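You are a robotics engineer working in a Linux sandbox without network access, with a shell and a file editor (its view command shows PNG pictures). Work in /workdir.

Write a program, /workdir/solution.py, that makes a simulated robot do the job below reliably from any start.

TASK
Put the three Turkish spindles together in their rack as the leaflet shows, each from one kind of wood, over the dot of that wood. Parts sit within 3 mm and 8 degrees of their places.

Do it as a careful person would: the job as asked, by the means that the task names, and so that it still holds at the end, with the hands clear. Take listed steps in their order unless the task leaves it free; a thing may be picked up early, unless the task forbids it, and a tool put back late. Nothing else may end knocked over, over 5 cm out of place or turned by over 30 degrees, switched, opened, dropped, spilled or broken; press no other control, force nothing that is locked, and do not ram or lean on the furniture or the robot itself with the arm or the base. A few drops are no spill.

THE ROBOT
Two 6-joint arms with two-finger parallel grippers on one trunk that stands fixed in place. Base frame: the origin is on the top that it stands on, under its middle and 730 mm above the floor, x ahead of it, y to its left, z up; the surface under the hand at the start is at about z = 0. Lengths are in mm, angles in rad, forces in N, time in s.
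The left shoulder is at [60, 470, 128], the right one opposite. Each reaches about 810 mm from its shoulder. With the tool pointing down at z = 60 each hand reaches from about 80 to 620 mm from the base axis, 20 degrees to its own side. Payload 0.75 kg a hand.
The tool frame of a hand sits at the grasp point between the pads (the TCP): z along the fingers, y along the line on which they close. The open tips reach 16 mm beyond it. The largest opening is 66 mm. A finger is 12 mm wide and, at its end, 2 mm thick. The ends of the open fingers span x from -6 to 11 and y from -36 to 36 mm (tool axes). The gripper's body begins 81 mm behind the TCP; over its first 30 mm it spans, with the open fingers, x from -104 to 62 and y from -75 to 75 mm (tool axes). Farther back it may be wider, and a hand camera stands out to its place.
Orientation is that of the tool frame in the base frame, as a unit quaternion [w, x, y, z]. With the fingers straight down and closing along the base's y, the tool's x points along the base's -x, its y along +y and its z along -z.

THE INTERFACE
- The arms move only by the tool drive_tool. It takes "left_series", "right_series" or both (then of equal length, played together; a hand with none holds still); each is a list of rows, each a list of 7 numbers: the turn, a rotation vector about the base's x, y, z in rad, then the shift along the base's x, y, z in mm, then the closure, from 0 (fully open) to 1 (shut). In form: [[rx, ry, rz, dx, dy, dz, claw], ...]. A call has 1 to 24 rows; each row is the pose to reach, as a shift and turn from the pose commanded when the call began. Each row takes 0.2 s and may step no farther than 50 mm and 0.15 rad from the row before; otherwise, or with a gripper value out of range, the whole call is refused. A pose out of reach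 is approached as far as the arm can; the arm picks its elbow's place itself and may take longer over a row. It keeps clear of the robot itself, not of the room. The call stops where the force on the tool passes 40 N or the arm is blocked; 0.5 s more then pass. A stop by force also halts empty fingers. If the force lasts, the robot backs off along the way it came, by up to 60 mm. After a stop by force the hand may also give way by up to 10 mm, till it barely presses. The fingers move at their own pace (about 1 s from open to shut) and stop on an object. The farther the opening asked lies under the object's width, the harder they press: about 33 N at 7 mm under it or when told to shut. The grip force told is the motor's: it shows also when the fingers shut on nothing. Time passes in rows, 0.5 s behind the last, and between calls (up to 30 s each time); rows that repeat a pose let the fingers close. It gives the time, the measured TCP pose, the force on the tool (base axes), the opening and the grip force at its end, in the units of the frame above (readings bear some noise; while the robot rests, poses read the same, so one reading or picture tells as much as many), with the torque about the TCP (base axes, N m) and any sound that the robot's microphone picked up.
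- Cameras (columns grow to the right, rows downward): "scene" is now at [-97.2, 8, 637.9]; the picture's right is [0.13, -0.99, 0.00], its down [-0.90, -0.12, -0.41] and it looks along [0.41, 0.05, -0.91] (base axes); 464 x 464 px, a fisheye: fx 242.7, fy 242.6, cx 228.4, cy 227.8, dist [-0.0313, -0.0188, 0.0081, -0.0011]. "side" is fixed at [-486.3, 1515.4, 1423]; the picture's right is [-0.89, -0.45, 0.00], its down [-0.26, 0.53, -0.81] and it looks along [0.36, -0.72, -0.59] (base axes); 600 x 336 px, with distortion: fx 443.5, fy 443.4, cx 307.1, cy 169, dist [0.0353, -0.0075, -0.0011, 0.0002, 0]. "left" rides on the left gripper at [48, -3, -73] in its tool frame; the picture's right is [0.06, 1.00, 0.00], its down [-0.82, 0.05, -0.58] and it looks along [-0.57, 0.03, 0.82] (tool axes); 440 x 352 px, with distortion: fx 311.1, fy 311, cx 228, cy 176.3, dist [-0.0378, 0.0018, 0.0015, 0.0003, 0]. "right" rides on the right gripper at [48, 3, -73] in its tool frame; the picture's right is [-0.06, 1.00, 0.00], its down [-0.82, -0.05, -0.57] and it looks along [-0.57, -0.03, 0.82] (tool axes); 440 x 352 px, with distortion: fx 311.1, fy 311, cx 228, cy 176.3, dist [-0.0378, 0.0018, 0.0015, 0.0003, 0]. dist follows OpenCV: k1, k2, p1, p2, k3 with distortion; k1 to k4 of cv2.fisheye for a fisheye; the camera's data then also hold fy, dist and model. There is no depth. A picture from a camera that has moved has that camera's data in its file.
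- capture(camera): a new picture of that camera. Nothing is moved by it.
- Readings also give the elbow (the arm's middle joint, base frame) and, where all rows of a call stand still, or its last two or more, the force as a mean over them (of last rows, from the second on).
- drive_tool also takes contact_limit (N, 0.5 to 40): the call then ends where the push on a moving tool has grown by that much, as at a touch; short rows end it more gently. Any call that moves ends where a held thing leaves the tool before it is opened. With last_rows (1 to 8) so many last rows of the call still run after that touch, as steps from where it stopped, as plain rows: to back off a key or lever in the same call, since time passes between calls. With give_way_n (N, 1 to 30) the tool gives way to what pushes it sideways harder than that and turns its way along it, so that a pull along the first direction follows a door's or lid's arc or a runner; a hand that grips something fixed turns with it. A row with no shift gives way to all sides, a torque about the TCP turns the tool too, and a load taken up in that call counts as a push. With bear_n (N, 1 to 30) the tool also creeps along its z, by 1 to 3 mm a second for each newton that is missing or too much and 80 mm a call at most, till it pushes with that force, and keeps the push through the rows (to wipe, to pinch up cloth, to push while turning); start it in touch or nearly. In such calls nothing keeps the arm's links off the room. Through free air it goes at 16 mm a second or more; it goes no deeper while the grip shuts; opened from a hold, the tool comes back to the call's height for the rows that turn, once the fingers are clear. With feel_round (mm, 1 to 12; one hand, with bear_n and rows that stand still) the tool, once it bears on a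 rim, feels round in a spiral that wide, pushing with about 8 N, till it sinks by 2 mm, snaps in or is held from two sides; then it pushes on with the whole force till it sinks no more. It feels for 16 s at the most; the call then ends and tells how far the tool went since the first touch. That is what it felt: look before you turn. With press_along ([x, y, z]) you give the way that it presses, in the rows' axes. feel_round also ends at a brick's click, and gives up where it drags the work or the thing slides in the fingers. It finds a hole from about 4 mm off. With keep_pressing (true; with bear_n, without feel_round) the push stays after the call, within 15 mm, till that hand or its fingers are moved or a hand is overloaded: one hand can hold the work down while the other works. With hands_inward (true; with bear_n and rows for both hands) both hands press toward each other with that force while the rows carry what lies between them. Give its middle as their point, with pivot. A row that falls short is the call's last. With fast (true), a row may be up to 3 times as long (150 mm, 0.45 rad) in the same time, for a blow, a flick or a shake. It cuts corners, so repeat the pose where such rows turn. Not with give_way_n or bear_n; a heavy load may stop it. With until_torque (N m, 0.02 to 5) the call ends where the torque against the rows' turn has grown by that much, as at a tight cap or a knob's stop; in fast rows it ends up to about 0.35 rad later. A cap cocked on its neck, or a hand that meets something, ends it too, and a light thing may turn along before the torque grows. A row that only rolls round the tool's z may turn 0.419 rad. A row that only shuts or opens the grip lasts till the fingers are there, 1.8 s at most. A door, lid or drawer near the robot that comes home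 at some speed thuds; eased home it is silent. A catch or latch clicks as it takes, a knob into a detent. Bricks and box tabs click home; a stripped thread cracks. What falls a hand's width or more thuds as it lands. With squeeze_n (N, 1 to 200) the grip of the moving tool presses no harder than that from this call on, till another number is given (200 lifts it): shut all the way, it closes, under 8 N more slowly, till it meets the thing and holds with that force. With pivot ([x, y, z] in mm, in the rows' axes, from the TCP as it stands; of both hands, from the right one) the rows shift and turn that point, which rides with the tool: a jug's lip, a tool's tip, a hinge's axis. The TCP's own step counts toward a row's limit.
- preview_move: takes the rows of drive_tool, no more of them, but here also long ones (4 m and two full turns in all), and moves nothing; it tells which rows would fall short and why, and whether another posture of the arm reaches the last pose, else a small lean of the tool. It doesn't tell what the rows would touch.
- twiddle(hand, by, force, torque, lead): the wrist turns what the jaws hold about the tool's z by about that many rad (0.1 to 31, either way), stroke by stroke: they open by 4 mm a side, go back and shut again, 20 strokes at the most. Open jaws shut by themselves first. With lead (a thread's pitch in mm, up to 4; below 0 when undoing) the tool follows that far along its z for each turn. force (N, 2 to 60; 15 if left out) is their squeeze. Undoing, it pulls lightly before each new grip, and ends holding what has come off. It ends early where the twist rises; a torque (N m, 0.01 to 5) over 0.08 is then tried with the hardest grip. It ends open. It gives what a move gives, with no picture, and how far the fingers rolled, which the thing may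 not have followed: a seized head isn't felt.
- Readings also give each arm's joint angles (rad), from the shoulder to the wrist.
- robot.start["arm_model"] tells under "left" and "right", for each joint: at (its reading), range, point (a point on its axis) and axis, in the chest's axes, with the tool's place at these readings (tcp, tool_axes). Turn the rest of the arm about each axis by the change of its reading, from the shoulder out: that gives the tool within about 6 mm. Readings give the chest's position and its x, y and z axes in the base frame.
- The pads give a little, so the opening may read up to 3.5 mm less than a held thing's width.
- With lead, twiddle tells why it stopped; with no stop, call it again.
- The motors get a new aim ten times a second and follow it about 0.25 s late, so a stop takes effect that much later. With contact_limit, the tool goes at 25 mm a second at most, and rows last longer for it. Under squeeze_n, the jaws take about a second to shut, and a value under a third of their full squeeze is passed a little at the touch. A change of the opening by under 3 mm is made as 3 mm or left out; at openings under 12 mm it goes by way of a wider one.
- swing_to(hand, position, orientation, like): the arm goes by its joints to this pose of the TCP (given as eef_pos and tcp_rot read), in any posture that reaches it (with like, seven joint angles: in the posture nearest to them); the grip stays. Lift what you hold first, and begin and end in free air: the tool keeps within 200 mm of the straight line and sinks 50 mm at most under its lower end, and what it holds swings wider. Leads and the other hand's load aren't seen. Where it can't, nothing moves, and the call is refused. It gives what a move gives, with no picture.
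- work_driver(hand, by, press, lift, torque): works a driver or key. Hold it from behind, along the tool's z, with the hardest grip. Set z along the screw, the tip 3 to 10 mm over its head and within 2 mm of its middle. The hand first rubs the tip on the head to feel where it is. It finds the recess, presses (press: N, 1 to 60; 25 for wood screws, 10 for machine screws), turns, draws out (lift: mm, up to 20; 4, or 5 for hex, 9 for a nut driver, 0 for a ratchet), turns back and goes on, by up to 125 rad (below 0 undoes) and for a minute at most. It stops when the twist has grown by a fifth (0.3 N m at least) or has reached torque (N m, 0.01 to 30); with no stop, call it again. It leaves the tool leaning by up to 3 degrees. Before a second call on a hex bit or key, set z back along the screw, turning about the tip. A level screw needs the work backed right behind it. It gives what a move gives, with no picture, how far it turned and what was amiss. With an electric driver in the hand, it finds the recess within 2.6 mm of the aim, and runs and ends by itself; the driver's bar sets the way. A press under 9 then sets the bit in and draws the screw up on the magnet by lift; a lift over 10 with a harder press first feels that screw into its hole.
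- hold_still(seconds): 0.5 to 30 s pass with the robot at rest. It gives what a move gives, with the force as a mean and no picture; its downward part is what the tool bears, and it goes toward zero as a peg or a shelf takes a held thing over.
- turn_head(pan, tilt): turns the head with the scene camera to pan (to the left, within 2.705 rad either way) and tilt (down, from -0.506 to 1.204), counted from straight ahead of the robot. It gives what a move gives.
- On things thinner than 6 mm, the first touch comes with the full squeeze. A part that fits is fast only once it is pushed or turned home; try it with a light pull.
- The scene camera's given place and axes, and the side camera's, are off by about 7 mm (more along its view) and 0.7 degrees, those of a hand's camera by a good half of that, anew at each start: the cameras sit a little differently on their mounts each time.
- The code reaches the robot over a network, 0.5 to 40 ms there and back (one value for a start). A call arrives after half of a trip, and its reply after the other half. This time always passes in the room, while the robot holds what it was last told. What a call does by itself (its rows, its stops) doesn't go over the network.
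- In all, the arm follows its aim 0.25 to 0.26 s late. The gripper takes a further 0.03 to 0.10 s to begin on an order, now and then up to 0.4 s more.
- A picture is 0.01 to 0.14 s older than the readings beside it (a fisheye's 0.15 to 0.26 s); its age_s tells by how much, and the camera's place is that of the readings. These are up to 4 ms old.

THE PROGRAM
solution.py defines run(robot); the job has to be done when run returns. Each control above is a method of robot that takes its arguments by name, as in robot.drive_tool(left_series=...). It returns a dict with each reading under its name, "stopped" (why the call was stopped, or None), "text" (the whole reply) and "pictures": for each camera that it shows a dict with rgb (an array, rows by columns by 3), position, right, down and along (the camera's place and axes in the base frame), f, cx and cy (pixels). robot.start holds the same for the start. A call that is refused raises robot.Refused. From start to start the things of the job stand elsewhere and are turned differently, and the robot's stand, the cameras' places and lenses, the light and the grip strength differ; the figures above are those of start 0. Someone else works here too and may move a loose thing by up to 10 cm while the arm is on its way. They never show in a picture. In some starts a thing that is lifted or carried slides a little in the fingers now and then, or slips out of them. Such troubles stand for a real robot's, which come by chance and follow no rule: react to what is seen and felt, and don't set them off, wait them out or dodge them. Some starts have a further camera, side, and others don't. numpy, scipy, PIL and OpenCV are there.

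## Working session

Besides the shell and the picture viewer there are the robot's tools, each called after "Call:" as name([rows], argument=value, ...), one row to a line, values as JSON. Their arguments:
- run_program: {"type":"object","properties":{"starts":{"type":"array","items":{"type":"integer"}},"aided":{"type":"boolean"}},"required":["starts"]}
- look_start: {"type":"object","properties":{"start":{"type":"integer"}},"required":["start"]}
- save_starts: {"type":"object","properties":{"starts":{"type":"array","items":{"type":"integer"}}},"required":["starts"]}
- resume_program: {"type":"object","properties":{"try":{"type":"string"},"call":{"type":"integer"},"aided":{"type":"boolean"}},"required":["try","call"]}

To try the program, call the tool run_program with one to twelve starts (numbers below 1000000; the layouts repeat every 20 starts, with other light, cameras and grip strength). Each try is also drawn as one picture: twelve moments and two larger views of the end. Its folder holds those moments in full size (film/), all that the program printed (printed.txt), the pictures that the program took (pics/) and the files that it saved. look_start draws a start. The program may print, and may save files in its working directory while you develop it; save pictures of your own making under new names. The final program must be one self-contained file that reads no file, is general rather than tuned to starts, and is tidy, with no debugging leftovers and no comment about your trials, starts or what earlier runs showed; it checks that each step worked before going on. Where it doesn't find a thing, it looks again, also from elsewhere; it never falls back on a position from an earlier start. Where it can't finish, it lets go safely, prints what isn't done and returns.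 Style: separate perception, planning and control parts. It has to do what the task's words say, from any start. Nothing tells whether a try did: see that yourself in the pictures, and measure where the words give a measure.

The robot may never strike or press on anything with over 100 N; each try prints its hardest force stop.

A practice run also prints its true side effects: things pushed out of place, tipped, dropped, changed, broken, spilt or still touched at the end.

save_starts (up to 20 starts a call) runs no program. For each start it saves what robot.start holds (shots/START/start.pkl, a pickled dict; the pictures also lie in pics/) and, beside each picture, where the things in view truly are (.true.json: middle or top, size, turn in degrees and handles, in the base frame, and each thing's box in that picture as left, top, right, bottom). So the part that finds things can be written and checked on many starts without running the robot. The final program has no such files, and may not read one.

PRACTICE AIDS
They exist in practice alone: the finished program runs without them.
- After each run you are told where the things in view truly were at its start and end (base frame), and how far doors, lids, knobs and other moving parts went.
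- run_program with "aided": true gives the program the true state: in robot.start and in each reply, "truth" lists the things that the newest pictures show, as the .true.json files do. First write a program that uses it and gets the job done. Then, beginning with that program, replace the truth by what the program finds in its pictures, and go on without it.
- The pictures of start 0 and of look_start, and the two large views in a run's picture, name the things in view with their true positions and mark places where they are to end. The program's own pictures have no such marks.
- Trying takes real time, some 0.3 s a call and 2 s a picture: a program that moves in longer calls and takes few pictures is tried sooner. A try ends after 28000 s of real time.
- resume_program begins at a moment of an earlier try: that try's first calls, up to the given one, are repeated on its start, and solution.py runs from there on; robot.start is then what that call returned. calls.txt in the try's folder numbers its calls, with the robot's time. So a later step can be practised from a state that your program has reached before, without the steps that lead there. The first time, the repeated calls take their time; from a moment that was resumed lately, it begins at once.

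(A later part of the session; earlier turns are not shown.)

```bash
cd /workdir/w; cat src/e_plan.py
```

```text
# =============================================================================
# Planning
# =============================================================================

def box_spheres(x, y, z):
    """Spheres (x, y, z, radius) that cover a box with some millimetres to spare."""
    axes = [np.linspace(low + 7, high - 7, math.ceil((high - low - 14) / 18) + 1)
            for low, high in (x, y, z)]
    return [(*centre, 13.0) for centre in itertools.product(*axes)]


PALM_SPHERES = np.array([*box_spheres((-28, 28), (-75, 75), (-111, -81)),
                         *box_spheres((-104, -28), (-24, 24), (-125, -81)),
                         *box_spheres((28, 68), (-24, 24), (-111, -62)),
                         *((0, 0, z, 45) for z in (-135, -165, -200))])
FINGER_SPHERES = np.array([(x, y, 16 - back, 0.7 + 0.05 * back)
                           for back in (0, 4, 9, 15, 22, 30, 39, 49, 60, 72)
                           for x in np.linspace(-1.45 - 0.372 * back, 8.4 + 0.195 * back, 3)
                           for y in (0, 2.1 + 0.436 * back)])
FINGER_ROOM = 7.0
TIGHT_ROOM = 4.0
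FLOOR_PLAY = 1.5
ROLL_LEAN = math.radians(37)
TABLE_DEPTH, TABLE_HALF_WIDTH = 700.0, 645.0
ELBOW_RADIUS = 72.0


@dataclass
class Grasp:
    """The tool's pose on a part, the axis and width that it grips and the way that it leaves."""
    tool: np.ndarray
    across: np.ndarray
    width: float
    way_off: np.ndarray
    cost: float
    give: float = 0.0
    room: float = FINGER_ROOM

    @property
    def opening(self):
        return self.width + 2 * self.room

    @property
    def rolled(self):
        return abs(self.across[2]) > 0.7

    def as_held(self, part):
        """The grasp as it has turned out; the fingers may then graze what the part is set on."""
        return replace(self, tool=inverse(part.local), give=2.0,
                       room=TIGHT_ROOM if self.rolled else FINGER_ROOM)


@dataclass
class Reach:
    """A posture that has a part at a pose; turn takes the part's frame to the grasp's."""
    cost: float
    posture: np.ndarray
    turn: np.ndarray


@dataclass
class Pick:
    """A hand and a grasp to take a part with; as a relay, only to put it down elsewhere."""
    side: str
    grasp: Grasp
    reach: Reach
    cost: float
    relay: bool


def bar_grasp(half, along, depth, tilt, lean=0, rolled=False):
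    """Grips a bar from above, the fingertips down to a depth below its top."""
    width, height = half[:0:-1] if rolled else half[1:]
    tilt, lean = math.radians(tilt), math.radians(lean)
    height += 5 * abs(math.sin(tilt)) + (width + FINGER_ROOM) * abs(math.sin(lean)) - depth
    roll = rot_x(math.pi / 2 * rolled)
    tool = (roll @ shift(along, -height * math.tan(lean), height) @ rot_x(lean) @ rot_y(-tilt)
            @ TOOL_DOWN @ shift(*-FINGERTIP))
    return Grasp(tool, roll[:3, 1], 2 * width, (roll @ rot_x(lean))[:3, 2],
                 2 * tilt ** 2 + 4 * abs(lean) + abs(along) / 40)


def shaft_grasp(tilt, beyond):
    """Grips the knob from the side, the fingertips that far beyond its axis."""
    tool = (shift(z=KNOB_MIDDLE) @ rot_y(math.radians(tilt)) @ TOOL_DOWN
            @ shift(-FINGERTIP[0], 0, beyond - FINGERTIP[2]))
    return Grasp(tool, np.array([0.0, 1, 0]), 2 * KNOB_RADIUS, -tool[:3, 2],
                 abs(tilt - 68) / 20 + (6 - beyond) / 3)


def final_grasps(kind):
    """The grasps in which a part can be put into the spindle."""
    if kind == 'thick arm':
        return [bar_grasp(THICK_HALF, along, 16, tilt)
                for along in (0, -8) for tilt in (0, 10, 20, 30, -10, -20)]
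    if kind == 'thin arm':
        return [bar_grasp(THIN_HALF, -26, 6.8, tilt) for tilt in (0, 10, 20, 30)]
    return [shaft_grasp(tilt, beyond) for tilt in (62, 68, 74) for beyond in (6, 3.5)]


def relay_grasps(kind):
    """The grasps in which a part can be carried to a handier place, or rolled over."""
    if kind == 'shaft':
        return [shaft_grasp(tilt, 3.5) for tilt in (50, 70, 90, 110, 130)]
    half, depth = (THICK_HALF, 16) if kind == 'thick arm' else (THIN_HALF, 6.8)
    leans = (0, 12, -12, 24, -24, 34, -34) if kind == 'thick arm' else (0,)
    places = list(itertools.product((0, -24, 24), (0, 20, 40, -20, -40)))
    return [*(bar_grasp(half, along, depth, tilt, lean) for along, tilt in places for lean in leans),
            *(bar_grasp(half, along, 9, tilt, rolled=True) for along, tilt in places)]


def symmetries(kind):
    if kind == 'shaft':
        return [rot_z(math.radians(spin)) for spin in range(0, 360, 10)]
    return [np.eye(4), rot_x(math.pi), rot_y(math.pi), rot_z(math.pi)]


def misfit(kind, pose, goal, extent=1.0):
    """How far a part is from a goal at worst, out to a share of its extent."""
    points = extent * (np.array([(0, 0, -20.0), (0, 0, 50)]) if kind == 'shaft' else
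                       np.array([(48.0, 0, 0), (-48, 0, 0), (0, 20, 0), (0, 0, 20)]))
    turns = [np.eye(4)] if kind == 'shaft' else symmetries(kind)
    return min(np.linalg.norm(apply(pose @ turn, points) - apply(goal, points), axis=1).max()
               for turn in turns)


def circle(pose, direction, radius):
    """The pose carried once round a direction that is about square to the base's y."""
    first = unit(np.cross(direction, (0, 1, 0)))
    second = np.cross(first, direction)
    angles = np.arange(9 if radius else 0) * np.pi / 4
    return [shift(*radius * (math.cos(a) * first + math.sin(a) * second)) @ pose for a in angles]


def posture_cost(q):
    """How ill a posture suits: near a joint's end, a straight wrist, a stretched or folded arm."""
    margin = min((q - JOINT_LOW).min(), (JOINT_HIGH - q).min())
    wrist, elbow = abs(q[4]), q[2] - ELBOW_BEND
    out = UPPER_ARM * math.sin(q[1] + ELBOW_BEND) + FOREARM * math.sin(q[1] + q[2])
    if margin < 0.12 or wrist < 0.25 or elbow < 0.55 or out < 90 or q[0] < -0.7:
        return math.inf
    return (2 * max(0.5 - margin, 0) + 3 * max(0.6 - wrist, 0) + 2 * max(1.0 - elbow, 0)
            + 2 * max(-0.1 - q[0], 0) + 0.1 * abs(q[3]) + 0.05 * abs(q[5]))


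class Planner:
    """Chooses grasps, viewpoints and ways that keep clear of all that the scene knows."""

    def __init__(self, scene):
        self.scene = scene

    def obstacles(self, *but):
        things = [(body.shape, inverse(body.pose())) for body in self.scene.bodies() if body not in but]
        return [*things, (SHAPES['trunk'], np.eye(4))]

    def room_to_walls(self, y):
        """Walls may stand at the table's ends; the board lies in its middle."""
        return TABLE_HALF_WIDTH - abs(y - self.scene.board.local[1, 3])

    def room(self, spheres, obstacles):
        """Each sphere's distance from the table, the walls and the obstacles, up to 50 mm."""
        x, y, z, radius = spheres.T
        room = np.min([z, TABLE_DEPTH - x, self.room_to_walls(y)], axis=0) - radius
        for shape, back in obstacles:
            points = apply(back, spheres[:, :3])
            near = np.linalg.norm(points, axis=1) - spheres[:, 3] < shape.radius + 50
            if near.any():
                room[near] = np.minimum(room[near], shape.distance(points[near]) - spheres[near, 3])
        return room

    def clearance(self, hand, q, opening, obstacles, load=None):
        """The room round the fingers with their load, and round the rest of the arm."""
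        links = hand.links(q)
        finger = FINGER_SPHERES + (0, opening / 2, 0, 0)
        near = [finger, finger * (1, -1, 1, 1)]
        if load is not None:
            points = apply(load.local, np.vstack([load.shape.corners[::2], load.shape.core]))
            near.append(np.c_[points, np.full(len(points), 2.0)])
        local = np.vstack([*near, PALM_SPHERES])
        forearm = np.c_[np.linspace(links[2][:3, 3], links[3][:3, 3], 7), np.full(7, 42.0)]
        room = self.room(np.vstack([np.c_[apply(links[-1], local[:, :3]), local[:, 3]], forearm]),
                         obstacles)
        count = len(local) - len(PALM_SPHERES)
        elbow = 4 * (self.room_to_walls(links[2][1, 3]) - ELBOW_RADIUS)
        return room[:count].min(), min(room[count:].min(), elbow)

    def reach(self, hand, grasp, pose, turns, obstacles, offsets=()):
        """The best way to have a part at a pose in a grasp, and at these offsets from it."""
        options = []
        for turn in turns:
            tool = pose @ turn @ grasp.tool
            if tool[2, 2] < -0.15:
                options += [(posture_cost(q), q, turn, tool) for q in hand.postures(tool)]
        best = None
        for cost, q, turn, tool in sorted(options, key=lambda option: option[0]):
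            if cost >= (best.cost if best else math.inf):
                break
            off = (pose @ turn)[:3, :3] @ grasp.way_off
            postures = [q, *(hand.posture_near(shift(*offset) @ tool, q)
                             for offset in (20 * off, 45 * off, *offsets))]
            if any(posture is None for posture in postures):
                continue
            rooms = np.array([self.clearance(hand, posture, grasp.opening, obstacles)
                              for posture in postures])
            cost = max(map(posture_cost, postures)) + max(15 - rooms[:, 1].min(), 0) / 10
            if (rooms > (-grasp.give, 0)).all() and cost < (best.cost if best else math.inf):
                best = Reach(cost, q, turn)
        return best

    def pick_reach(self, hand, part, pose, grasp, obstacles):
        """The fingers must close about level on a part."""
        slope = 0.1 if part.kind == 'shaft' else 0.5
        turns = [turn for turn in symmetries(part.kind)
                 if abs((pose @ turn)[2, :3] @ grasp.across) < slope]
        return self.reach(hand, grasp, pose, turns, obstacles, [(0, 0, 60)])

    def seat_pose(self, part):
        return self.scene.rack.pose() @ self.scene.seat(part)

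    def way_in(self, part):
        """The direction in which a part goes into its seat, and from how far before it."""
        rack = self.scene.rack.pose()
        return {'thick arm': (-rack[:3, 2], 16), 'thin arm': (rack[:3, 0], 64),
                'shaft': (-rack[:3, 2], 95)}[part.kind]

    def off_line(self, part):
        """How far a part is beside the line of its way in, and how far before its seat."""
        direction = self.way_in(part)[0]
        ahead = self.seat_pose(part)[:3, 3] - part.pose()[:3, 3]
        return np.linalg.norm(np.cross(ahead, direction)), ahead @ direction

    def way_out(self, part):
        """The shift that frees a part from its spindle, its block or the table."""
        direction, distance = self.way_in(part)
        beside, before = self.off_line(part)
        if part.parent is self.scene.rack and beside < 8:
            return direction * min(before - distance - 3, 0)
        return np.array([0, 0, 55.0 if part.kind == 'shaft' else 25.0])

    def seat_reach(self, hand, part, grasp):
        """The best way to bring a part to its seat in a grasp."""
        direction, distance = self.way_in(part)
        start = -direction * distance
        turns = [np.eye(4)] if part.kind == 'thin arm' else symmetries(part.kind)
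        return self.reach(hand, grasp, self.seat_pose(part), turns, self.obstacles(part),
                          [start / 2, start, start + (0, 0, 30)])

    def seatings(self, part):
        """The hands and grasps that can put a part in, with their costs, the cheapest first."""
        options = [(side, grasp, self.seat_reach(hand, part, grasp))
                   for side, hand in self.scene.hands.items() for grasp in final_grasps(part.kind)]
        options = [(side, grasp, grasp.cost + reach.cost) for side, grasp, reach in options if reach]
        if not options:
            raise Trouble(f'no hand can bring the {part} to its seat')
        return sorted(options, key=lambda option: option[2])

    def best_pick(self, part, pose, options, relay):
        obstacles, best = self.obstacles(part), None
        for side, grasp, cost in options:
            if best and cost >= best.cost:
                break
            reach = self.pick_reach(self.scene.hands[side], part, pose, grasp, obstacles)
            if reach and (best is None or cost + reach.cost < best.cost):
                best = Pick(side, grasp, reach, cost + reach.cost, relay)
        return best

    def pick(self, part, relayed, setbacks):
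        """How to take a part: straight to its seat unless that is much worse than a relay.

        After setbacks the costs are shaken up, so that other grasps get their turn.
        """
        random = np.random.default_rng(setbacks)

        def shaken(options):
            return sorted(((side, grasp, cost + random.uniform(0, min(setbacks, 4)))
                           for side, grasp, cost in options), key=lambda option: option[2])

        pose = shift(z=max(self.scene.sunk(part) + FLOOR_PLAY, 0)) @ part.pose()
        seatings = shaken(self.seatings(part))
        direct = self.best_pick(part, pose, seatings, False)
        if direct and (relayed and setbacks < 2 or direct.cost < seatings[0][2] + 2):
            return direct
        options = shaken((side, replace(grasp, room=room), grasp.cost + FINGER_ROOM - room)
                         for side in MIRROR for grasp in relay_grasps(part.kind)
                         for room in (FINGER_ROOM, TIGHT_ROOM))
        relay = self.best_pick(part, pose, options, True)
        if direct and (relay is None or direct.cost < seatings[0][2] + 2 + relay.cost):
            return direct
        if relay is None:
            raise Trouble(f'no hand can take the {part} where it lies')
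        return relay

    def spots(self, part):
        """Free places on the table where a part lies flat."""
        obstacles = self.obstacles(part, self.scene.board)
        resting = shift(z=THIN_HALF[2]) if part.kind == 'thin arm' else RESTING[part.kind][0]
        outline = [(x, 0, 30) for x in np.linspace(-60, 60, 7)]
        for x, y, yaw in itertools.product((112, 136, 210), range(-225, 301, 75), range(0, 180, 45)):
            pose = shift(x, y) @ rot_z(math.radians(yaw))
            floors = {self.scene.floor_at(apply(pose, (a, b, 0))) for a in (-55, 55) for b in (-30, 30)}
            spheres = np.c_[apply(pose, outline), np.full(7, 10.0)]
            if len(floors) == 1 and self.room(spheres, obstacles).min() > 12:
                yield shift(z=max(floors)) @ pose @ resting

    def drop_off(self, hand, part, grasp):
        """Where and how to put a held part down so that it is best taken to its seat from there.

        Returns the pose to let go in, the pose that it then rests in and the arm's posture.
        A bar that is held on its side is set on an edge, leaning so far that it falls flat.
        """
        obstacles, seatings, best = self.obstacles(part), self.seatings(part), None
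        leans = [np.eye(4)]
        if grasp.rolled:
            _, width, height = THICK_HALF if part.kind == 'thick arm' else THIN_HALF
            rise = width * math.sin(ROLL_LEAN) + height * (math.cos(ROLL_LEAN) - 1)
            leans = [shift(z=rise) @ rot_x(way * ROLL_LEAN) for way in (1, -1)]
        for spot, lean in itertools.product(self.spots(part), leans):
            turns = [turn for turn in symmetries(part.kind)
                     if part.kind != 'shaft' or abs((spot @ turn)[2, 1]) < 0.1]
            reach = self.reach(hand, grasp, spot @ lean, turns, obstacles, [(0, 0, 50)])
            if reach and (best is None or reach.cost + seatings[0][2] < best[0]):
                onward = self.best_pick(part, shift(z=FLOOR_PLAY) @ spot, seatings, False)
                cost = reach.cost + (onward.cost if onward else 50)
                if best is None or cost < best[0]:
                    best = cost, spot @ lean @ reach.turn, spot @ reach.turn, reach.posture
        if best is None:
            raise Trouble(f'there is no place to put the {part} down')
        return best[1:]

    def hover(self, hand, tool, near, load=None):
        """A pose at or above the tool's from which the arm can swing freely, with its posture."""
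        obstacles, best = self.obstacles(load), None
        inward = unit((shoulder(hand.side) - tool[:3, 3]) * (1, 1, 0))
        for rise in (0, 20, 40, 70, 105, 140):
            for back in (0, 0.3, 0.6):
                pose = shift(*(inward * back * rise + (0, 0, rise))) @ tool
                q = hand.posture_near(pose, near)
                if q is not None and posture_cost(q) < math.inf:
                    room = min(self.clearance(hand, q, hand.opening, obstacles, load))
                    if room > 22:
                        return pose, q
                    if best is None or room > best[0]:
                        best = room, pose, q
        if best is None:
            raise Trouble(f'the {hand.side} hand has no room to come and go')
        return best[1:]

    def route(self, hand, goal, load=None):
        """Postures to swing through on the way to a goal."""
        obstacles, start = self.obstacles(load), hand.joints.readings

        def room(q):
            return min(self.clearance(hand, q, hand.opening, obstacles, load))

        ends = [(q, room(q)) for q in (start, goal)]

        def shortfall(postures, worst):
            """By how much a way misses the room that is wished for; stops early beyond the worst."""
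            short = 0.0
            for a, b in zip(postures, postures[1:]):
                for q in np.linspace(a, b, math.ceil(abs(a - b).max() / 0.05) + 2)[1:]:
                    wish = min(30, *(end_room - 3 + 40 * abs(q - end).max() for end, end_room in ends))
                    short = max(short, 1 - room(q) / max(wish, 1) if wish > 0 else 0)
                    if short >= worst or hand.links(q)[-1][0, 3] < 60:
                        return math.inf
            return short

        def raised(q, lift):
            return q - (0, lift, 0, 0, 0, 0)

        middle, random = (start + goal) / 2, np.random.default_rng(0)
        routes = [[], *([raised(middle, lift)] for lift in (0.15, 0.3)),
                  *([raised(start, lift), raised(goal, lift)] for lift in (0.15, 0.3, 0.45, 0.6)),
                  *([raised(middle, 0.2) + random.normal(0, 0.25, 6)] for _ in range(30))]
        best, least = None, 0.7
        for vias in routes:
            if least > 0 and all(posture_cost(q) < math.inf for q in vias):
                short = shortfall([start, *vias, goal], least)
                if short < least:
                    best, least = [*vias, goal], short
        if best is None:
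            raise Trouble(f'the {hand.side} hand has no free way')
        return best

    def viewpoints(self, hand, points, distance, but, earlier):
        """Costs and postures for the hand's camera to see the points, unlike from earlier eyes."""
        target, obstacles, options = points.mean(0), self.obstacles(), []
        hiders = self.obstacles(but)
        length = unit(points[-1] - target) if but else np.zeros(3)
        sight = hand.camera.local[:3, :3] @ unit(np.array([0, -0.16, 1]))
        for azimuth, tilt in itertools.product(range(0, 360, 20), (-20, 0, 20, 35)):
            tool = rot_z(math.radians(azimuth)) @ rot_y(-math.radians(tilt)) @ TOOL_DOWN
            eye = target - tool[:3, :3] @ sight * distance
            tool[:3, 3] = eye - tool[:3, :3] @ hand.camera.local[:3, 3]
            q = min(hand.postures(tool), key=posture_cost, default=None)
            if q is None or posture_cost(q) == math.inf or tool[0, 3] < 90:
                continue
            if min(self.clearance(hand, q, FULL_OPENING, obstacles)) > 28:
                hidden = np.zeros(len(points), bool)
                for shape, back in hiders:
                    hidden |= shape.hides(apply(back, eye), apply(back, points))
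                novelty = min((np.linalg.norm(unit(eye - target) - unit(other - target))
                               for other in earlier), default=1.0)
                options.append((posture_cost(q) + 6 * hidden.mean() + (tilt + 10) ** 2 / 800
                                + 4 * (unit(eye - target) @ length) ** 2
                                - 2 * min(novelty, 0.8) + 0.15 * abs(q - hand.joints.readings).max(), q))
        return options
```

```bash
cd /workdir/w; cat src/f_arm.py
```

```text
# =============================================================================
# Control
# =============================================================================

class Arm:
    """Moves one arm by true poses, making up for its joints' sag and friction."""

    def __init__(self, robot, hand):
        self.robot, self.hand, self.side = robot, hand, hand.side
        self.trim = {1: np.zeros(6), -1: np.zeros(6)}
        self.claw = 0.0
        self.load = self.grasp = None
        self.tries = 0
        self.way_back = []
        self._read(robot.start)
        self.command = tool_pose(self.side, self.q)

    @property
    def q(self):
        return self.hand.joints.readings

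    def pose(self):
        return self.hand.tool.pose()

    def _read(self, reply):
        w, x, y, z = reply[f'{self.side}_tcp_rot']
        pose = frame(Rotation.from_quat([x, y, z, w]).as_matrix(), reply[f'{self.side}_eef_pos'])
        coarse = np.delete(reply[f'{self.side}_joint angles'], 2)
        fine = (q for q in joint_solutions(self.side, pose) if abs(q - coarse).max() < 0.02)
        self.hand.moved_to(next(fine, coarse))
        self.hand.opening, self.time = reply[f'{self.side}_width'], reply['time_s']

    def _lag(self, q, directions):
        """How far the joints rest from their command after moving these ways (0: relaxed)."""
        elbow = UPPER_ARM * math.sin(q[1] + ELBOW_BEND)
        load = abs(10 * elbow + 12 * (elbow + FOREARM * math.sin(q[1] + q[2]))) / 1000
        rising = np.array([-3, 3, -1.5, -2.5, -4, -4]) / 1000 + self.trim[1]
        falling = np.array([3, 9 + 4.6 * load, 15, 3.5, 5, 4]) / 1000 + self.trim[-1]
        return (rising + falling) / 2 + directions * (rising - falling) / 2

    def _drive(self, commands):
        """Plays joint commands, one for each row."""
        poses = []
        for q in commands:
            last, pose = poses[-1] if poses else self.command, tool_pose(self.side, q)
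            distance, angle = gap(last, pose)
            count = math.ceil(max(distance / 48, angle / 0.14, 1))
            poses += [blend(last, pose, (k + 1) / count) for k in range(count)]
        for first in range(0, len(poses), 24):
            origin, batch = self.command, poses[first:first + 24]
            rows = [[*untwist(pose @ inverse(origin))[:3].tolist(),
                     *(pose[:3, 3] - origin[:3, 3]).tolist(), self.claw] for pose in batch]
            reply = self.robot.drive_tool(**{f'{self.side}_series': rows})
            self._read(reply)
            self.command = batch[-1]
            if reply['stopped'] or 'out of reach' in reply['text']:
                self.command = tool_pose(self.side, self.q)
                raise Trouble(f'the {self.side} arm was stopped: '
                              f'{reply["stopped"] or "out of reach"}')

    def swing(self, goal):
        """Goes to a posture straight by the joints, in legs that the tool's path barely bends in."""
        start, middle = self.q, (self.q + goal) / 2
        first, midway, last = (tool_pose(self.side, q)[:3, 3] for q in (start, middle, goal))
        straight = (midway[2] > min(first[2], last[2]) - 25
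                    and np.linalg.norm(midway - (first + last) / 2) < 150)
        if not (straight and self._swing_leg(goal)):
            if abs(goal - start).max() < 0.3:
                raise Trouble(f'the {self.side} arm finds no way')
            self.swing(middle)
            self.swing(goal)

    def _swing_leg(self, goal):
        command = goal - self._lag(goal, np.sign(goal - self.q))
        pose = tool_pose(self.side, command)
        x, y, z, w = Rotation.from_matrix(pose[:3, :3]).as_quat().tolist()
        try:
            reply = self.robot.swing_to(hand=self.side, position=pose[:3, 3].tolist(),
                                        orientation=[w, x, y, z],
                                        like=np.insert(command, 2, 0).tolist())
        except self.robot.Refused:
            return False
        self._read(reply)
        self.command = pose
        if reply['stopped']:
            self.command = tool_pose(self.side, self.q)
            raise Trouble(f'the {self.side} arm was stopped: {reply["stopped"]}')
        if abs(self.q - goal).max() > 0.3:
            raise Trouble(f'the {self.side} arm did not arrive')
        return True

    def glide(self, *targets, pace=8.0, free=True):
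        """Moves along straight lines through these poses, at a pace in mm for each row.

        Where the way is free, what the joints fall short by is learned as friction.
        """
        path, start = [self.q], self.pose()
        for target in targets:
            distance, angle = gap(start, target)
            count = math.ceil(max(distance / pace, angle / 0.06, 1))
            for k in range(count):
                q = self.hand.posture_near(blend(start, target, (k + 1) / count), path[-1])
                if q is None or abs(q - path[-1]).max() > 0.5:
                    raise Trouble(f'the {self.side} arm cannot follow a straight line here')
                path.append(q)
            start = target
        moves = np.diff(path, axis=0)
        directions = np.sign(moves) * (abs(moves) * len(moves) > 0.0004)
        commands = [q - self._lag(q, way) for q, way in zip(path, [directions[0], *directions])]
        self._drive([*commands, *commands[-1:] * 3, path[-1] - self._lag(path[-1], 0)]
                    if free else [*commands, commands[-1]])
        if free:
            miss = (self.q - path[-1]).clip(-0.006, 0.006)
            for way in (1, -1):
                learned = self.trim[way] + 0.5 * miss * (directions[-1] == way)
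                self.trim[way] = learned.clip(-0.025, 0.025)

    def settle(self, target, point=FINGERTIP, tolerance=0.3, tries=5):
        """Glides to a pose until a point of the tool is there; returns what it still misses by."""
        for _ in range(tries):
            self.glide(target)
            miss = np.linalg.norm(apply(self.pose(), point) - apply(target, point))
            if miss < tolerance and gap(self.pose(), target)[1] < 0.006:
                break
        return miss

    def relax(self):
        """Takes the push off whatever the hand touches."""
        self._drive([self.q - self._lag(self.q, 0)])

    def grip(self, opening):
        """Moves the fingers, with the arm relaxed; an opening of 0 grips."""
        self.relax()
        self.claw = 1 - opening / FULL_OPENING
        self._drive([self.q - self._lag(self.q, 0)] * 6)

    def picture(self, masked=True):
        camera = self.hand.camera
        picture = Picture(self.robot.capture(camera=self.side)['pictures'][self.side], camera)
        if masked:
            picture.mask_out([apply(inverse(camera.local), polygon)
                              for polygon in finger_silhouettes(self.hand.opening)])
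        return picture
```

```bash
cd /workdir/w; cat src/g_job.py
```

```text
# =============================================================================
# The job
# =============================================================================

NOSES = {'thick arm': (0, 0, 0), 'thin arm': (48, 0, 0), 'shaft': (0, 0, SHAFT_TIP)}
STATIONS = {'thick arm': (8, 3, -1),
            'thin arm': (56, 51, 46, 40, 32, 22, 12, 5, 0),
            'shaft': (87, 82, 76, 70, 62, 54, 44, 32, 20, 10, 4, -1)}
NEAR_ENOUGH = {'thick arm': 1.6, 'thin arm': 0.8, 'shaft': 2.0}
HEAD_AIMS = ((0.0, 0.95), (0.25, 1.05), (-0.25, 0.85))
SECONDS_PER_SPINDLE = 900
TRIES_PER_GRASP = 4


class Job:
    def __init__(self, robot):
        self.robot = robot
        self.scene = Scene()
        self.planner = Planner(self.scene)
        self.arms = {side: Arm(robot, hand) for side, hand in self.scene.hands.items()}
        self.rack_known = False
        self.relayed = set()
        self.setbacks = Counter()
        self.seconds_spent = Counter()

    # ----- moving about -----

    def travel(self, arm, posture):
        for other in self.arms.values():
            if other is not arm:
                self.park(other)
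        for q in self.planner.route(arm.hand, posture, arm.load):
            arm.swing(q)

    def park(self, arm):
        pose = shift(260, -440 * MIRROR[arm.side], 300) @ TOOL_DOWN
        posture = joint_solutions(arm.side, pose)[0]
        if abs(arm.q - posture).max() > 0.1:
            for q in self.planner.route(arm.hand, posture, arm.load):
                arm.swing(q)

    def view(self, points, distance, eyes, but=None, arms=None):
        """Takes a free hand to where its camera sees the points; notes that place in the eyes."""
        arms = arms or [arm for arm in self.arms.values() if not arm.load]
        for farther in (0, 50, 100):
            options = [(cost, arm, q) for arm in arms for cost, q in
                       self.planner.viewpoints(arm.hand, points, distance + farther, but, eyes)]
            if options:
                break
        else:
            return None
        _, arm, posture = min(options, key=lambda option: option[0])
        self.travel(arm, posture)
        if arm.hand.opening < FULL_OPENING - 3:
            arm.grip(FULL_OPENING)
        eyes.append(arm.hand.camera.pose()[:3, 3])
        return arm

    # ----- looking -----

    def overview(self, *furniture):
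        """Locates pieces of furniture from the head, with both arms out of the way."""
        for arm in self.arms.values():
            self.park(arm)
        for pan, tilt in HEAD_AIMS:
            self.robot.turn_head(pan=pan, tilt=tilt)
            data = self.robot.capture(camera='scene')['pictures']['scene']
            axes = Rotation.from_matrix(np.c_[data['right'], data['down'], data['along']])
            head = Node(self.scene.belief, None, frame(axes.as_matrix(), data['position']),
                        doubt(0.012, (6, 6, 10)))
            picture = Picture(data, head)
            furniture = [body for body in furniture
                         if not self.scene.search_furniture(picture, body)]
            if not furniture:
                return
        raise Trouble(f'the {furniture[0]} is not to be seen')

    def get_ready(self):
        self.overview(self.scene.rack, self.scene.board, self.scene.stand)
        for arm in self.arms.values():
            for opening in (46, 26, FULL_OPENING):
                arm.grip(opening)
                self.scene.calibrate(arm.picture(masked=False), arm.hand)
            self.study_rack(arm)

    def study_rack(self, arm):
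        """Looks at the rack from several sides, which also tells the arm's errors."""
        rack, eyes = self.scene.rack, []
        for y in (120, 0, 120, 40):
            points = apply(rack.pose(), [(0, -y * MIRROR[arm.side], PLATE_TOP + 1)])
            if self.view(points, 200, eyes, arms=[arm]) and self.scene.observe(arm.picture(), rack):
                self.rack_known = True

    def find_rack_again(self):
        self.overview(self.scene.rack)
        self.study_rack(next(arm for arm in self.arms.values() if not arm.load))
        for part in self.scene.parts:
            part.inspected = False

    def search(self, near=None):
        """Searches the table for the missing parts, in ever wider rounds and at last afresh."""
        scene, eyes, board = self.scene, [], self.scene.board.pose()
        inner, outer, between = (
            apply(board, [(x, y, 0) for x in xs for y in range(-far, far + 1, 150)])
            for xs, far in (((-85, 85), 375), ((-190, 0, 160), 450), ((-130, 110), 375)))
        if near is None:
            near = apply(board, (0, 900, 0))
            found = self.scan(inner, near, eyes, thorough=False)
        else:
            found = self.scan([near * (1, 1, 0)] * 2, near, eyes) or self.scan(inner, near, eyes)
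        if found or self.scan(outer, near, eyes):
            return
        for part in scene.parts:
            part.located &= part.parent is not scene.world
        if not (self.scan(between, near, eyes) or self.scan(inner, near, eyes)):
            raise Trouble('a part is not to be seen')

    def scan(self, aims, near, eyes, thorough=True):
        """Looks at places on the table, from a point outward; tells if all parts are now found."""
        patch = np.array([(x, y, 20) for x in (-60, 0, 60) for y in (-60, 0, 60)])
        for aim in sorted(aims, key=lambda aim: np.linalg.norm(aim - near)):
            if arm := self.view(aim + patch, 310, eyes):
                self.scene.search_parts(self.look(arm), thorough)
            if all(part.located for part in self.scene.parts):
                return True
        return False

    def look(self, arm):
        """A picture from a hand, after which its load and the rack are known afresh."""
        scene, rack, part, picture = self.scene, self.scene.rack, arm.load, arm.picture()
        if part:
            self.feel_load(arm)
            part.inspected = bool(
                scene.observe(picture, part, part.grip_doubt(1, 0.04), part.grip_doubt(6, 0.3)))
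        if not (scene.observe(picture, rack, rack.level_doubt(1.5, 0.006))
                or scene.expected(picture, rack) < 80
                or scene.observe(picture, rack, rack.level_doubt(8, 0.04))):
            self.rack_known = False
            raise Trouble('the rack is not where it was')
        return picture

    def feel_load(self, arm):
        part = arm.load
        if arm.hand.opening < arm.grasp.width - 5:
            self.let_go(arm)
            part.located = False
            raise Trouble(f'the {part} slipped from the fingers')

    def follow(self, part, picture, turns=()):
        """Finds a part that is not held again near where it was."""
        doubts = part.rest_doubts()
        if part.parent is self.scene.rack and self.planner.off_line(part)[0] < 2:
            doubts = THREADED_DOUBTS.get(part.kind, doubts)
        return self.scene.observe(picture, part, *doubts, turns=turns, least=0.6,
                                  credit=0.8 if self.is_seated(part) else 0.98)

    def look_at_seat(self, arm):
        """Looks at the held part and at what is in the rack of its spindle."""
        scene, picture = self.scene, self.look(arm)
        for other in scene.racked(arm.load.wood):
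            if not scene.observe(picture, other) and scene.expected(picture, other) > 40:
                other.inspected = False

    def inspect(self, part):
        """Looks at a part closely from two sides; one that fails to show twice counts as lost."""
        may_be_rolled = part.parent is self.scene.world and part.kind != 'shaft'
        eyes, results, turns = [], [], [rot_x(math.pi / 2)] * may_be_rolled
        while results.count(True) < 2:
            arm = self.view(apply(part.pose(), part.shape.core), 190, eyes, but=part)
            if arm is None:
                break
            results.append(bool(self.follow(part, self.look(arm), turns)))
            if results.count(False) == 2 or self.scene.sunk(part) > BOARD_TOP + 4:
                self.scene.lose(part)
                raise Trouble(f'the {part} is not where it was')
        part.inspected = True

    # ----- handling -----

    def come_to(self, arm, tool, posture):
        """Brings the tool to a pose near things, from free air above it."""
        hover, q = self.planner.hover(arm.hand, tool, posture, arm.load)
        self.travel(arm, q)
        arm.way_back = [hover]

    def withdraw(self, arm):
        """Takes the hand out into free air along the way that was noted."""
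        way, arm.way_back = arm.way_back, []
        if way:
            arm.glide(*way, pace=10, free=False)

    def retreat(self, arm, offset):
        """Moves by an offset and then up into free air."""
        clear = shift(*offset) @ arm.pose()
        arm.way_back = [clear, self.planner.hover(arm.hand, clear, arm.q, arm.load)[0]]
        self.withdraw(arm)

    def pick(self, part):
        """Closes in on a part, looking on the way, grips it and lifts it clear."""
        setbacks, part.inspected = self.setbacks[part], False
        self.setbacks[part] += 1
        if setbacks % 4 == 3:
            self.scene.lose(part)
            raise Trouble(f'the {part} may not be where it seems to be')
        pick = self.planner.pick(part, part in self.relayed, setbacks)
        arm, grasp = self.arms[pick.side], pick.grasp
        part.turn(pick.reach.turn)
        planned = part.pose()

        def tool(off):
            return part.pose() @ shift(*grasp.way_off * off) @ grasp.tool

        arm.grip(grasp.opening)
        self.come_to(arm, tool(45), pick.reach.posture)
        for off, tolerance in ((45, 3.0), (20, 1.5), (0, 0.8)):
            arm.settle(tool(off), tolerance=tolerance)
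            arm.way_back.insert(0, tool(max(off, 20)))
            if not self.follow(part, self.look(arm)) or misfit(part.kind, part.pose(), planned) > 12:
                raise Trouble(f'the {part} has been moved')
        if gap(arm.pose(), tool(0))[0] > 1.5:
            arm.settle(tool(0), tolerance=0.8)
        way_out = self.planner.way_out(part)
        arm.grip(0)
        if abs(arm.hand.opening + 1.5 - grasp.width) > 3.5:
            arm.grip(grasp.opening)
            raise Trouble(f'the grip on the {part} failed')
        self.scene.take_in_hand(arm.hand, part, grasp.across)
        self.setbacks[part] = 0
        arm.load, arm.grasp, arm.tries = part, grasp, 0 if pick.relay else TRIES_PER_GRASP
        self.look(arm)
        self.retreat(arm, way_out)
        self.look(arm)

    def let_go(self, arm):
        """Opens the fingers and leaves the part where it is."""
        part, arm.load = arm.load, None
        opening = arm.grasp.as_held(part).opening
        part.put(self.scene.world, part.pose(), doubt(0.05, 3))
        part.inspected = False
        arm.grip(opening)

    def put_down(self, arm):
        """Lays the held part on a free place of the table."""
        part = arm.load
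        goal, rest, posture = self.planner.drop_off(arm.hand, part, arm.grasp.as_held(part))

        def tool(height):
            return shift(z=height) @ goal @ inverse(part.local)

        self.come_to(arm, tool(30), posture)
        self.look(arm)
        arm.settle(tool(6), tolerance=1.5)
        arm.glide(tool(-1.5), pace=3, free=False)
        self.relayed.add(part)
        self.let_go(arm)
        part.put(self.scene.world, rest, part.level_doubt(6 if arm.grasp.rolled else 2, 0.04, 1.5, 0.008))
        self.retreat(arm, goal[:3, :3] @ arm.grasp.way_off * 30)

    def put_in(self, arm):
        """Lines the held part up before its seat, slides it home and lets go."""
        part, planner = arm.load, self.planner
        arm.tries -= 1
        reach = planner.seat_reach(arm.hand, part, arm.grasp.as_held(part))
        if reach is None:
            arm.tries = 0
            return

        def tool(before):
            """The tool's pose that has the part so far before its seat."""
            seat = planner.seat_pose(part) @ reach.turn
            return shift(*-planner.way_in(part)[0] * before) @ seat @ inverse(part.local)

        self.come_to(arm, tool(planner.way_in(part)[1] + 6), reach.posture)
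        self.line_up(arm, tool)
        if not self.slide_home(arm, tool):
            for other in self.scene.racked(part.wood):
                other.inspected = False
            raise Trouble(f'the {part} does not go in')
        way_off = part.pose()[:3, :3] @ arm.grasp.way_off
        self.let_go(arm)
        self.scene.assume_seated(part)
        self.retreat(arm, way_off * 30)

    def line_up(self, arm, tool):
        """Looks and corrects until the held part's nose is right before its opening."""
        part = arm.load
        held, distance = part.local, self.planner.way_in(part)[1]
        for before, tolerance in ((distance + 6, 1.5), (distance, 0.6), (distance, 0.6)):
            self.look_at_seat(arm)
            if misfit(part.kind, part.local, held) > 4 or not part.inspected:
                raise Trouble(f'the {part} has slid in the fingers')
            if self.next_part() is not part:
                raise Trouble(f'the {self.next_part()} seems to be out of its seat')
            nose = apply(part.local, NOSES[part.kind])
            if np.linalg.norm(apply(arm.pose(), nose) - apply(tool(before), nose)) > tolerance:
                arm.settle(tool(before), nose, tolerance)
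        arm.way_back.insert(0, tool(distance))

    def slide_home(self, arm, tool):
        """Pushes the held part in, station by station; tells whether it is then seen to be home."""
        part, planner = arm.load, self.planner
        held, (*stations, last) = part.local, STATIONS[part.kind]
        if not all(self.press(arm, tool(before)) for before in stations):
            return False
        self.press(arm, tool(last))
        lead = 0.0
        for radius in (0.8, 1.5, 2.2):
            self.look_at_seat(arm)
            beside, short = planner.off_line(part)
            if beside > 5:
                return False
            if abs(short) < NEAR_ENOUGH[part.kind] or misfit(part.kind, part.local, held) > 9:
                break
            lead = np.clip(lead + 0.6 * short, -3, 3)
            self.work_round(arm, tool(last - lead), radius * (part.kind != 'thin arm'))
        return True

    def press(self, arm, tool):
        """Moves a short way in touch, in growing circles if the part catches; tells if it went."""
        direction = self.planner.way_in(arm.load)[0]
        for radius in (0, 0.8, 1.5, 2.2):
            self.work_round(arm, tool, radius)
            if direction @ (tool[:3, 3] - arm.pose()[:3, 3]) < 2.5:
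                return True
        return False

    def work_round(self, arm, tool, radius):
        direction = self.planner.way_in(arm.load)[0]
        arm.glide(*circle(tool, direction, radius), tool, pace=3, free=False)
        self.feel_load(arm)

    # ----- the order of work -----

    def is_seated(self, part):
        return (part.parent is self.scene.rack
                and misfit(part.kind, part.pose(), self.planner.seat_pose(part), 0.4) < 2.2)

    def next_of(self, wood):
        """The part to deal with next in one spindle; the last one put in vouches for the others."""
        parts, racked = self.scene.spindle(wood), self.scene.racked(wood)
        if racked and not (racked[-1].inspected and self.is_seated(racked[-1])):
            return racked[-1]
        return next(iter(parts[parts.index(racked[-1]) + 1:] if racked else parts), None)

    def next_part(self):
        woods = (wood for wood in WOODS if self.seconds_spent[wood] < SECONDS_PER_SPINDLE)
        return next(filter(None, map(self.next_of, woods)), None)

    def advance(self, part):
        """Takes the next step toward having a part in its seat."""
        arm = next((arm for arm in self.arms.values() if arm.load), None)
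        held = arm is not None and arm.load is part
        if not self.rack_known:
            self.find_rack_again()
        elif held and arm.tries > 0:
            self.put_in(arm)
        elif held or arm and part.located and part.inspected:
            self.put_down(arm)
        elif not part.located:
            self.search(None if part.parent is None else part.pose()[:3, 3])
        elif not part.inspected:
            self.inspect(part)
        else:
            self.pick(part)

    def attempt(self, step, *arguments):
        """Takes a step and tells whether it worked; after a trouble, both hands get into free air."""
        def works(action, *values):
            try:
                action(*values)
            except (Trouble, self.robot.Refused, np.linalg.LinAlgError) as trouble:
                print(f'Note: {trouble}.')
                return False
            return True

        if works(step, *arguments):
            return True
        for arm in self.arms.values():
            if arm.load:
                works(self.feel_load, arm)
            works(self.withdraw, arm)
        return False

    def clock(self):
        return max(arm.time for arm in self.arms.values())

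    def assemble(self):
        while part := self.next_part():
            wood, began = part.wood, self.clock()
            self.attempt(self.advance, part)
            self.seconds_spent[wood] += max(self.clock() - began, 10)

    def check_again(self):
        """Looks whether later work has left each spindle whole, and takes up what is not done."""
        self.seconds_spent.clear()
        for part in self.scene.parts:
            part.inspected = False
        self.assemble()

    def finish(self):
        """Lays down what is still held, clears the hands and tells what is not done."""
        for arm in self.arms.values():
            for _ in range(3):
                if arm.load:
                    self.attempt(self.put_down, arm)
            self.attempt(self.park, arm)
        for wood in WOODS:
            if part := self.next_of(wood):
                print(f'Not done: the {wood} spindle, from its {part.kind} on.')


def run(robot):
    job = Job(robot)
    if any(job.attempt(job.get_ready) for _ in range(3)):
        job.assemble()
        job.check_again()
    job.finish()
```

```bash
cd /workdir/w; cat dev.py main.py; cat off.py; cat tr.sh; cat summ.py; cat ed.py; cat plantest.py
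```

```text
# ---------------- development harness ----------------
import pickle, time, traceback, sys
np.set_printoptions(precision=2, suppress=True, linewidth=200)
WALL = {}; T0 = time.time(); LOG = []; SHOT = [0]; REC = [None]; JOB = [None]
BASE = [0]
def ncall(): return BASE[0] + sum(1 for l in LOG if l[0] not in ('start', 'state'))
def say(*a): print(f'[{ncall()}]', *a)
class Recorder:
    def __init__(self, robot):
        self._r = robot; self.start = robot.start; self.Refused = robot.Refused; self.truth = {}; self.last = robot.start; REC[0] = self
        LOG.append(('start', {}, robot.start)); self._truth(robot.start)
    def _truth(self, r):
        for t in r.get('truth') or []: self.truth[t['name']] = t
    def __getattr__(self, name):
        def call(**kw):
            t0 = time.time()
            try: r = getattr(self._r, name)(**kw)
            except self.Refused as e:
                LOG.append((name, kw, None)); say('REFUSED', name, e); raise
            LOG.append((name, kw, r)); self._truth(r); WALL[name] = WALL.get(name, 0) + time.time() - t0
            if name != 'capture': self.last = r
            if r.get('stopped'): say('STOPPED', r['stopped'])
            return r
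        return call
def overlay(picture, items, label, fname=None):
    im = cv2.resize(picture.rgb[..., ::-1], None, fx=1.5, fy=1.5, interpolation=cv2.INTER_CUBIC)
    for shape, pose, occ in items:
        for u in Outline(picture, shape, pose, occ).pixels: cv2.circle(im, tuple(np.int32(((u + .5) * 1.5 - .5) * 16)), 11, (0, 255, 0), -1, cv2.LINE_AA, 4)
    cv2.putText(im, label, (4, im.shape[0] - 8), 0, 0.55, (0, 255, 255), 1, cv2.LINE_AA)
    cv2.imwrite(fname or f'o{ncall():04d}.jpg', im)
def show(picture, label=''):
    sc = JOB[0].scene
    overlay(picture, [(b.shape, b.pose(picture.camera), sc.occluders(picture, b)) for b in sc.bodies() if b is not sc.stand], label)
def error(body):
    t = REC[0].truth.get('spindle rack' if body.kind == 'rack' else str(body))
    if not t: return ''
    p = apply(body.pose(), (0, 0, 58.5 if body.kind == 'rack' else 0))
    up = abs(body.pose()[2, :3])
    return 'err %s tilt %.0f/%s' % ((p - t['centre']).round(1), math.degrees(math.acos(min(1, up.max()))), t.get('tilt'))
def dump(): pickle.dump(LOG, open('log.pkl', 'wb'))
def wrap(cls, name, after):
    f = getattr(cls, name)
    def g(self, *a, **k):
        r = f(self, *a, **k); after(self, r, *a, **k); return r
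    setattr(cls, name, g)
VERBOSE = True
def _obs(self, fit, picture, body, *d, **k):
    if VERBOSE:
        if fit: say('  obs', body, 'sup %.2f n %.0f step %.1f' % (fit.support, fit.amount, np.linalg.norm(fit.step)), error(body))
        else:
            n = Outline(picture, body.shape, body.pose(picture.camera), self.occluders(picture, body)).weights.sum()
            if n > 10: say('  obs', body, 'FAILED n %.0f' % n)
    show(picture)
wrap(Scene, 'observe', _obs)
def _loc(self, r, picture, body, s):
    say('located', body, body.pose()[:3, 3].round(0), 'up', body.pose()[2, :3].round(2), 'sup %.2f n %.0f' % (s.fit.support, s.fit.amount), error(body))
wrap(Scene, 'locate', _loc)
wrap(Scene, 'search_parts', lambda self, r, picture, t: show(picture))

class _P(pickle.Pickler):
    def persistent_id(self, o):
        if isinstance(o, Recorder): return ('robot', 0)
        if isinstance(o, Shape):
            for k, v in SHAPES.items():
                if v is o: return ('shape', k)
        if isinstance(o, type) and globals().get(o.__name__) is o and o.__module__ == Job.__module__: return ('class', o.__name__)
class _U(pickle.Unpickler):
    def persistent_load(self, p): return REC[0] if p[0] == 'robot' else SHAPES[p[1]] if p[0] == 'shape' else globals()[p[1]]
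def load_snapshot(path): return _U(open(path, 'rb')).load()
_advance = Job.advance
def _adv(self, part):
    _P(open(f's{ncall():04d}.pkl', 'wb')).dump(self); return _advance(self, part)
Job.advance = _adv
def _glide(self, r, *t, **k):
    if not k.get('free', True) and VERBOSE:
        d = untwist(t[-1] @ inverse(self.pose())); say('   push%s miss' % (len(t) if len(t) > 1 else ''), (t[-1][:3, 3] - self.pose()[:3, 3]).round(1), (d[:3] * 1000).round(0), 'F', REC[0].last[self.side + '_ft_force'])
wrap(Arm, 'glide', _glide)
wrap(Arm, 'settle', lambda self, r, *a, **k: VERBOSE and say('   settled %.2f' % r))
wrap(Arm, 'grip', lambda self, r, o: VERBOSE and say('   grip', o, self.hand.opening))
def _pick(self, r, part, relayed, setbacks): say('PLAN', part, r.side, 'relay' if r.relay else 'direct', 'cost %.2f' % r.cost, r.reach.posture)
wrap(Planner, 'pick', _pick)
def announce(name):
    f = getattr(Job, name)
    def g(self, *a, **k):
        say(name.upper(), *(str(x) if isinstance(x, Body) else x.side for x in a if isinstance(x, (Body, Arm))), 't=%.0f' % REC[0].last['time_s'], 'cpu=%.0f' % time.process_time()); return f(self, *a, **k)
    setattr(Job, name, g)
for n in ('search', 'inspect', 'pick', 'put_in', 'put_down', 'find_rack_again'): announce(n)
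def _insp(self, r, part):
    if part.parent is self.scene.rack: say('  misfit', part, '%.2f' % misfit(part.kind, part.pose(), self.planner.seat_pose(part), 0.4))
wrap(Job, 'inspect', _insp)
def _home(self, r, arm, tool): say('  home', arm.load, r, 'beside %.1f short %.1f' % self.planner.off_line(arm.load))
wrap(Job, 'slide_home', _home)
_run = run
_init = Job.__init__
def _i(self, robot): _init(self, robot); JOB[0] = self
Job.__init__ = _i
def run(robot):
    robot = Recorder(robot)
    out = sys.stdout; sys.stdout = open('trace.txt', 'w')
    try:
        if robot.start['time_s'] > 1:
            path = open('/workdir/w/resume.txt').read().strip(); BASE[0] = int(path[-8:-4])
            job = JOB[0] = load_snapshot(path); job.assemble(); job.check_again(); job.finish()
        else:
            _run(robot)
    except Exception: traceback.print_exc(file=sys.stdout)
    print('END', ncall(), 't=%.0f' % robot.last['time_s'], 'cpu %.0f' % time.process_time(), 'wall %.0f' % (time.time() - T0), {k: round(v) for k, v in WALL.items()})
    sys.stdout.close(); sys.stdout = out
    print(''.join(l for l in open('trace.txt') if not l.startswith('['))[-700:])
    dump()
"""offline: from off import *  -> current core + dev harness names; snap(run, n) loads a snapshot"""
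import sys, glob
exec(open('/workdir/w/core.py').read()); VERB = False
exec(open('/workdir/w/dev.py').read().split("VERBOSE = True")[0])
_d = open('/workdir/w/dev.py').read(); exec(_d[_d.index('class _P('):_d.index('_advance =')])
def rundir(run): return glob.glob(f'/workdir/runs/{run}*')[0]
def snap(run, n):
    f = sorted(x for x in glob.glob(rundir(run) + '/s0*.pkl') + glob.glob(rundir(run) + '/s1*.pkl') if int(x[-8:-4]) <= n)[-1]
    JOB[0] = load_snapshot(f); JOB[0].at = int(f[-8:-4]); return JOB[0]
def calls(run):
    L = pickle.load(open(rundir(run) + '/log.pkl', 'rb')); L = [l for l in L if l[0] not in ('start', 'state')]
    base = min(int(x[-8:-4]) for x in glob.glob(rundir(run) + '/s[0-9]*.pkl')) if L[0][0] != 'swing_to' or L[2][0] != 'turn_head' else 0
    return [None] * (base + 1) + L
class Stop(BaseException): pass
class Fake:
    class Refused(Exception): pass
    def __init__(self, C, i, upto): self.C, self.i, self.upto = C, i, upto
    def __getattr__(self, name):
        def call(**kw):
            if self.i >= min(self.upto, len(self.C) - 1): raise Stop()
            self.i += 1; n, k, r = self.C[self.i]
            if n != name: print('DIVERGED at', self.i, n, name); raise Stop()
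            if r is None: raise self.Refused()
            return r
        return call
def replay(run, n):
    """the job just before call n+1"""
    job = snap(run, n); job.robot = Fake(calls(run), job.at, n)
    for a in job.arms.values(): a.robot = job.robot
    try: job.assemble()
    except Stop: pass
    return job
#!/bin/bash
# tr.sh run lo hi [exclude-regex]
python - "$@" <<'PY'
import sys,re,glob
run=glob.glob('/workdir/runs/%s*'%sys.argv[1])[0]; lo,hi=int(sys.argv[2]),int(sys.argv[3]); ex=sys.argv[4] if len(sys.argv)>4 else 'obs rack sup'
n=0
for l in open(run+'/trace.txt'):
    m=re.match(r'\[(\d+)\]',l)
    if m: n=int(m.group(1))
    if lo<=n<=hi and not re.search(ex,l): print(re.sub(r' +',' ',l.rstrip()).replace('[ ','[')[:130])
PY
"""summary of traces: summ.py 014"""
import sys,glob,re,numpy as np
for d in sorted(glob.glob('/workdir/runs/%s*'%sys.argv[1]),key=lambda d:int(d.split('start')[1])):
    try: L=open(d+'/trace.txt').read().splitlines()
    except FileNotFoundError: continue
    out=[];cur='';st=[];F=0;fails=0;mis=[];errs=[]
    for l in L:
        if m:=re.search(r'PLAN (\w)\w+ (\w+) ?\w* (l|r)\w+ (\w)',l): out.append(f'{m[1]}{ {"thick":"K","thin":"N","shaft":"S"}[m[2]]}{m[3]}{"*" if m[4]=="r" else ""}')
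        elif m:=re.search(r'push(\d\d+) ',l): out[-1]+='~'
        elif m:=re.search(r'settled ([\d.]+)',l): st.append(float(m[1]))
        elif 'FAILED' in l: fails+=1
        elif m:=re.search(r'misfit .* ([\d.]+)$',l): mis.append(float(m[1]))
        elif not l.startswith(('[',' ','END')): out.append('!')
        if m:=re.search(r' F \[(.*)\]',l): F=max(F,np.linalg.norm(eval(m[1])))
    print(d.split('/')[-1][4:],' '.join(out),'| settle %.1f/%.1f'%(np.median(st or [0]),max(st or [0])),'F%.0f'%F,'fails',fails,'misfit %.1f'%max(mis or [0]))
def sub(f,a,b,n=1):
    f='/workdir/w/src/'+[x for x in __import__('os').listdir('/workdir/w/src') if x.startswith(f)][0]
    s=open(f).read(); assert s.count(a)>=1,(f,a); open(f,'w').write(s.replace(a,b) if n==0 else s.replace(a,b,n))
def between(f,a,b,new):
    f='/workdir/w/src/'+[x for x in __import__('os').listdir('/workdir/w/src') if x.startswith(f)][0]
    s=open(f).read(); i=s.index(a); j=s.index(b,i) if b else len(s); open(f,'w').write(s[:i]+new+s[j:])
from replay import *
import json,glob,time
def scene_of(n):
    T={}
    for f in glob.glob(f'/workdir/shots/{n}/pics/*.true.json'):
        for t in json.load(open(f))['things']: T[t['name']]=t
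    sc=Scene(); yc=T['spindle rack']['centre'][1]; z=np.zeros((6,6))
    sc.rack.put(sc.world,shift(315,yc,9),z); sc.board.put(sc.world,shift(335,yc,0),z); sc.stand.put(sc.world,shift(524.5,yc,0),z)
    sc.dot_votes=np.eye(3); bl=iter(sc.blocks)
    for p in sc.parts:
        t=T.get(str(p))
        if t is None: print(n,'no truth',p); continue
        P=shift(*t['centre'])
        if p.kind=='thick arm': P=P@rot_z(math.radians(t['yaw']))@(rot_x(math.pi/2) if t['centre'][2]==11 else np.eye(4))
        p.put(sc.world,P,z)
        if p.kind=='shaft': next(bl).put(sc.world,P@shift(z=-63),z)
    return sc
if __name__=='__main__':
  for n in map(int,sys.argv[1:]):
    sc=scene_of(n); pl=Planner(sc); s=f'{n:2d} '; t0=time.time()
    for p in sc.parts:
        if not p.located: continue
        relayed=False
        try:
          for k in range(3):
            pk=pl.pick(p,relayed,0); s+=f'{pk.side[0].upper()}{pk.cost:.1f}'
            if not pk.relay: break
            p.turn(pk.reach.turn); p.put(sc.world,inverse(pk.grasp.tool),0.); gr=pk.grasp.as_held(p); _,g,q=pl.drop_off(sc.hands[pk.side],p,gr); relayed=True
            p.local=g; s+=f'>({g[0,3]:.0f},{g[1,3]:.0f})'
        except Trouble as e: s+=f'!!{e}'
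        s+=' | '; p.put(sc.rack,sc.seat(p),np.zeros((6,6)))
    print(s,round(time.time()-t0),'s')
```

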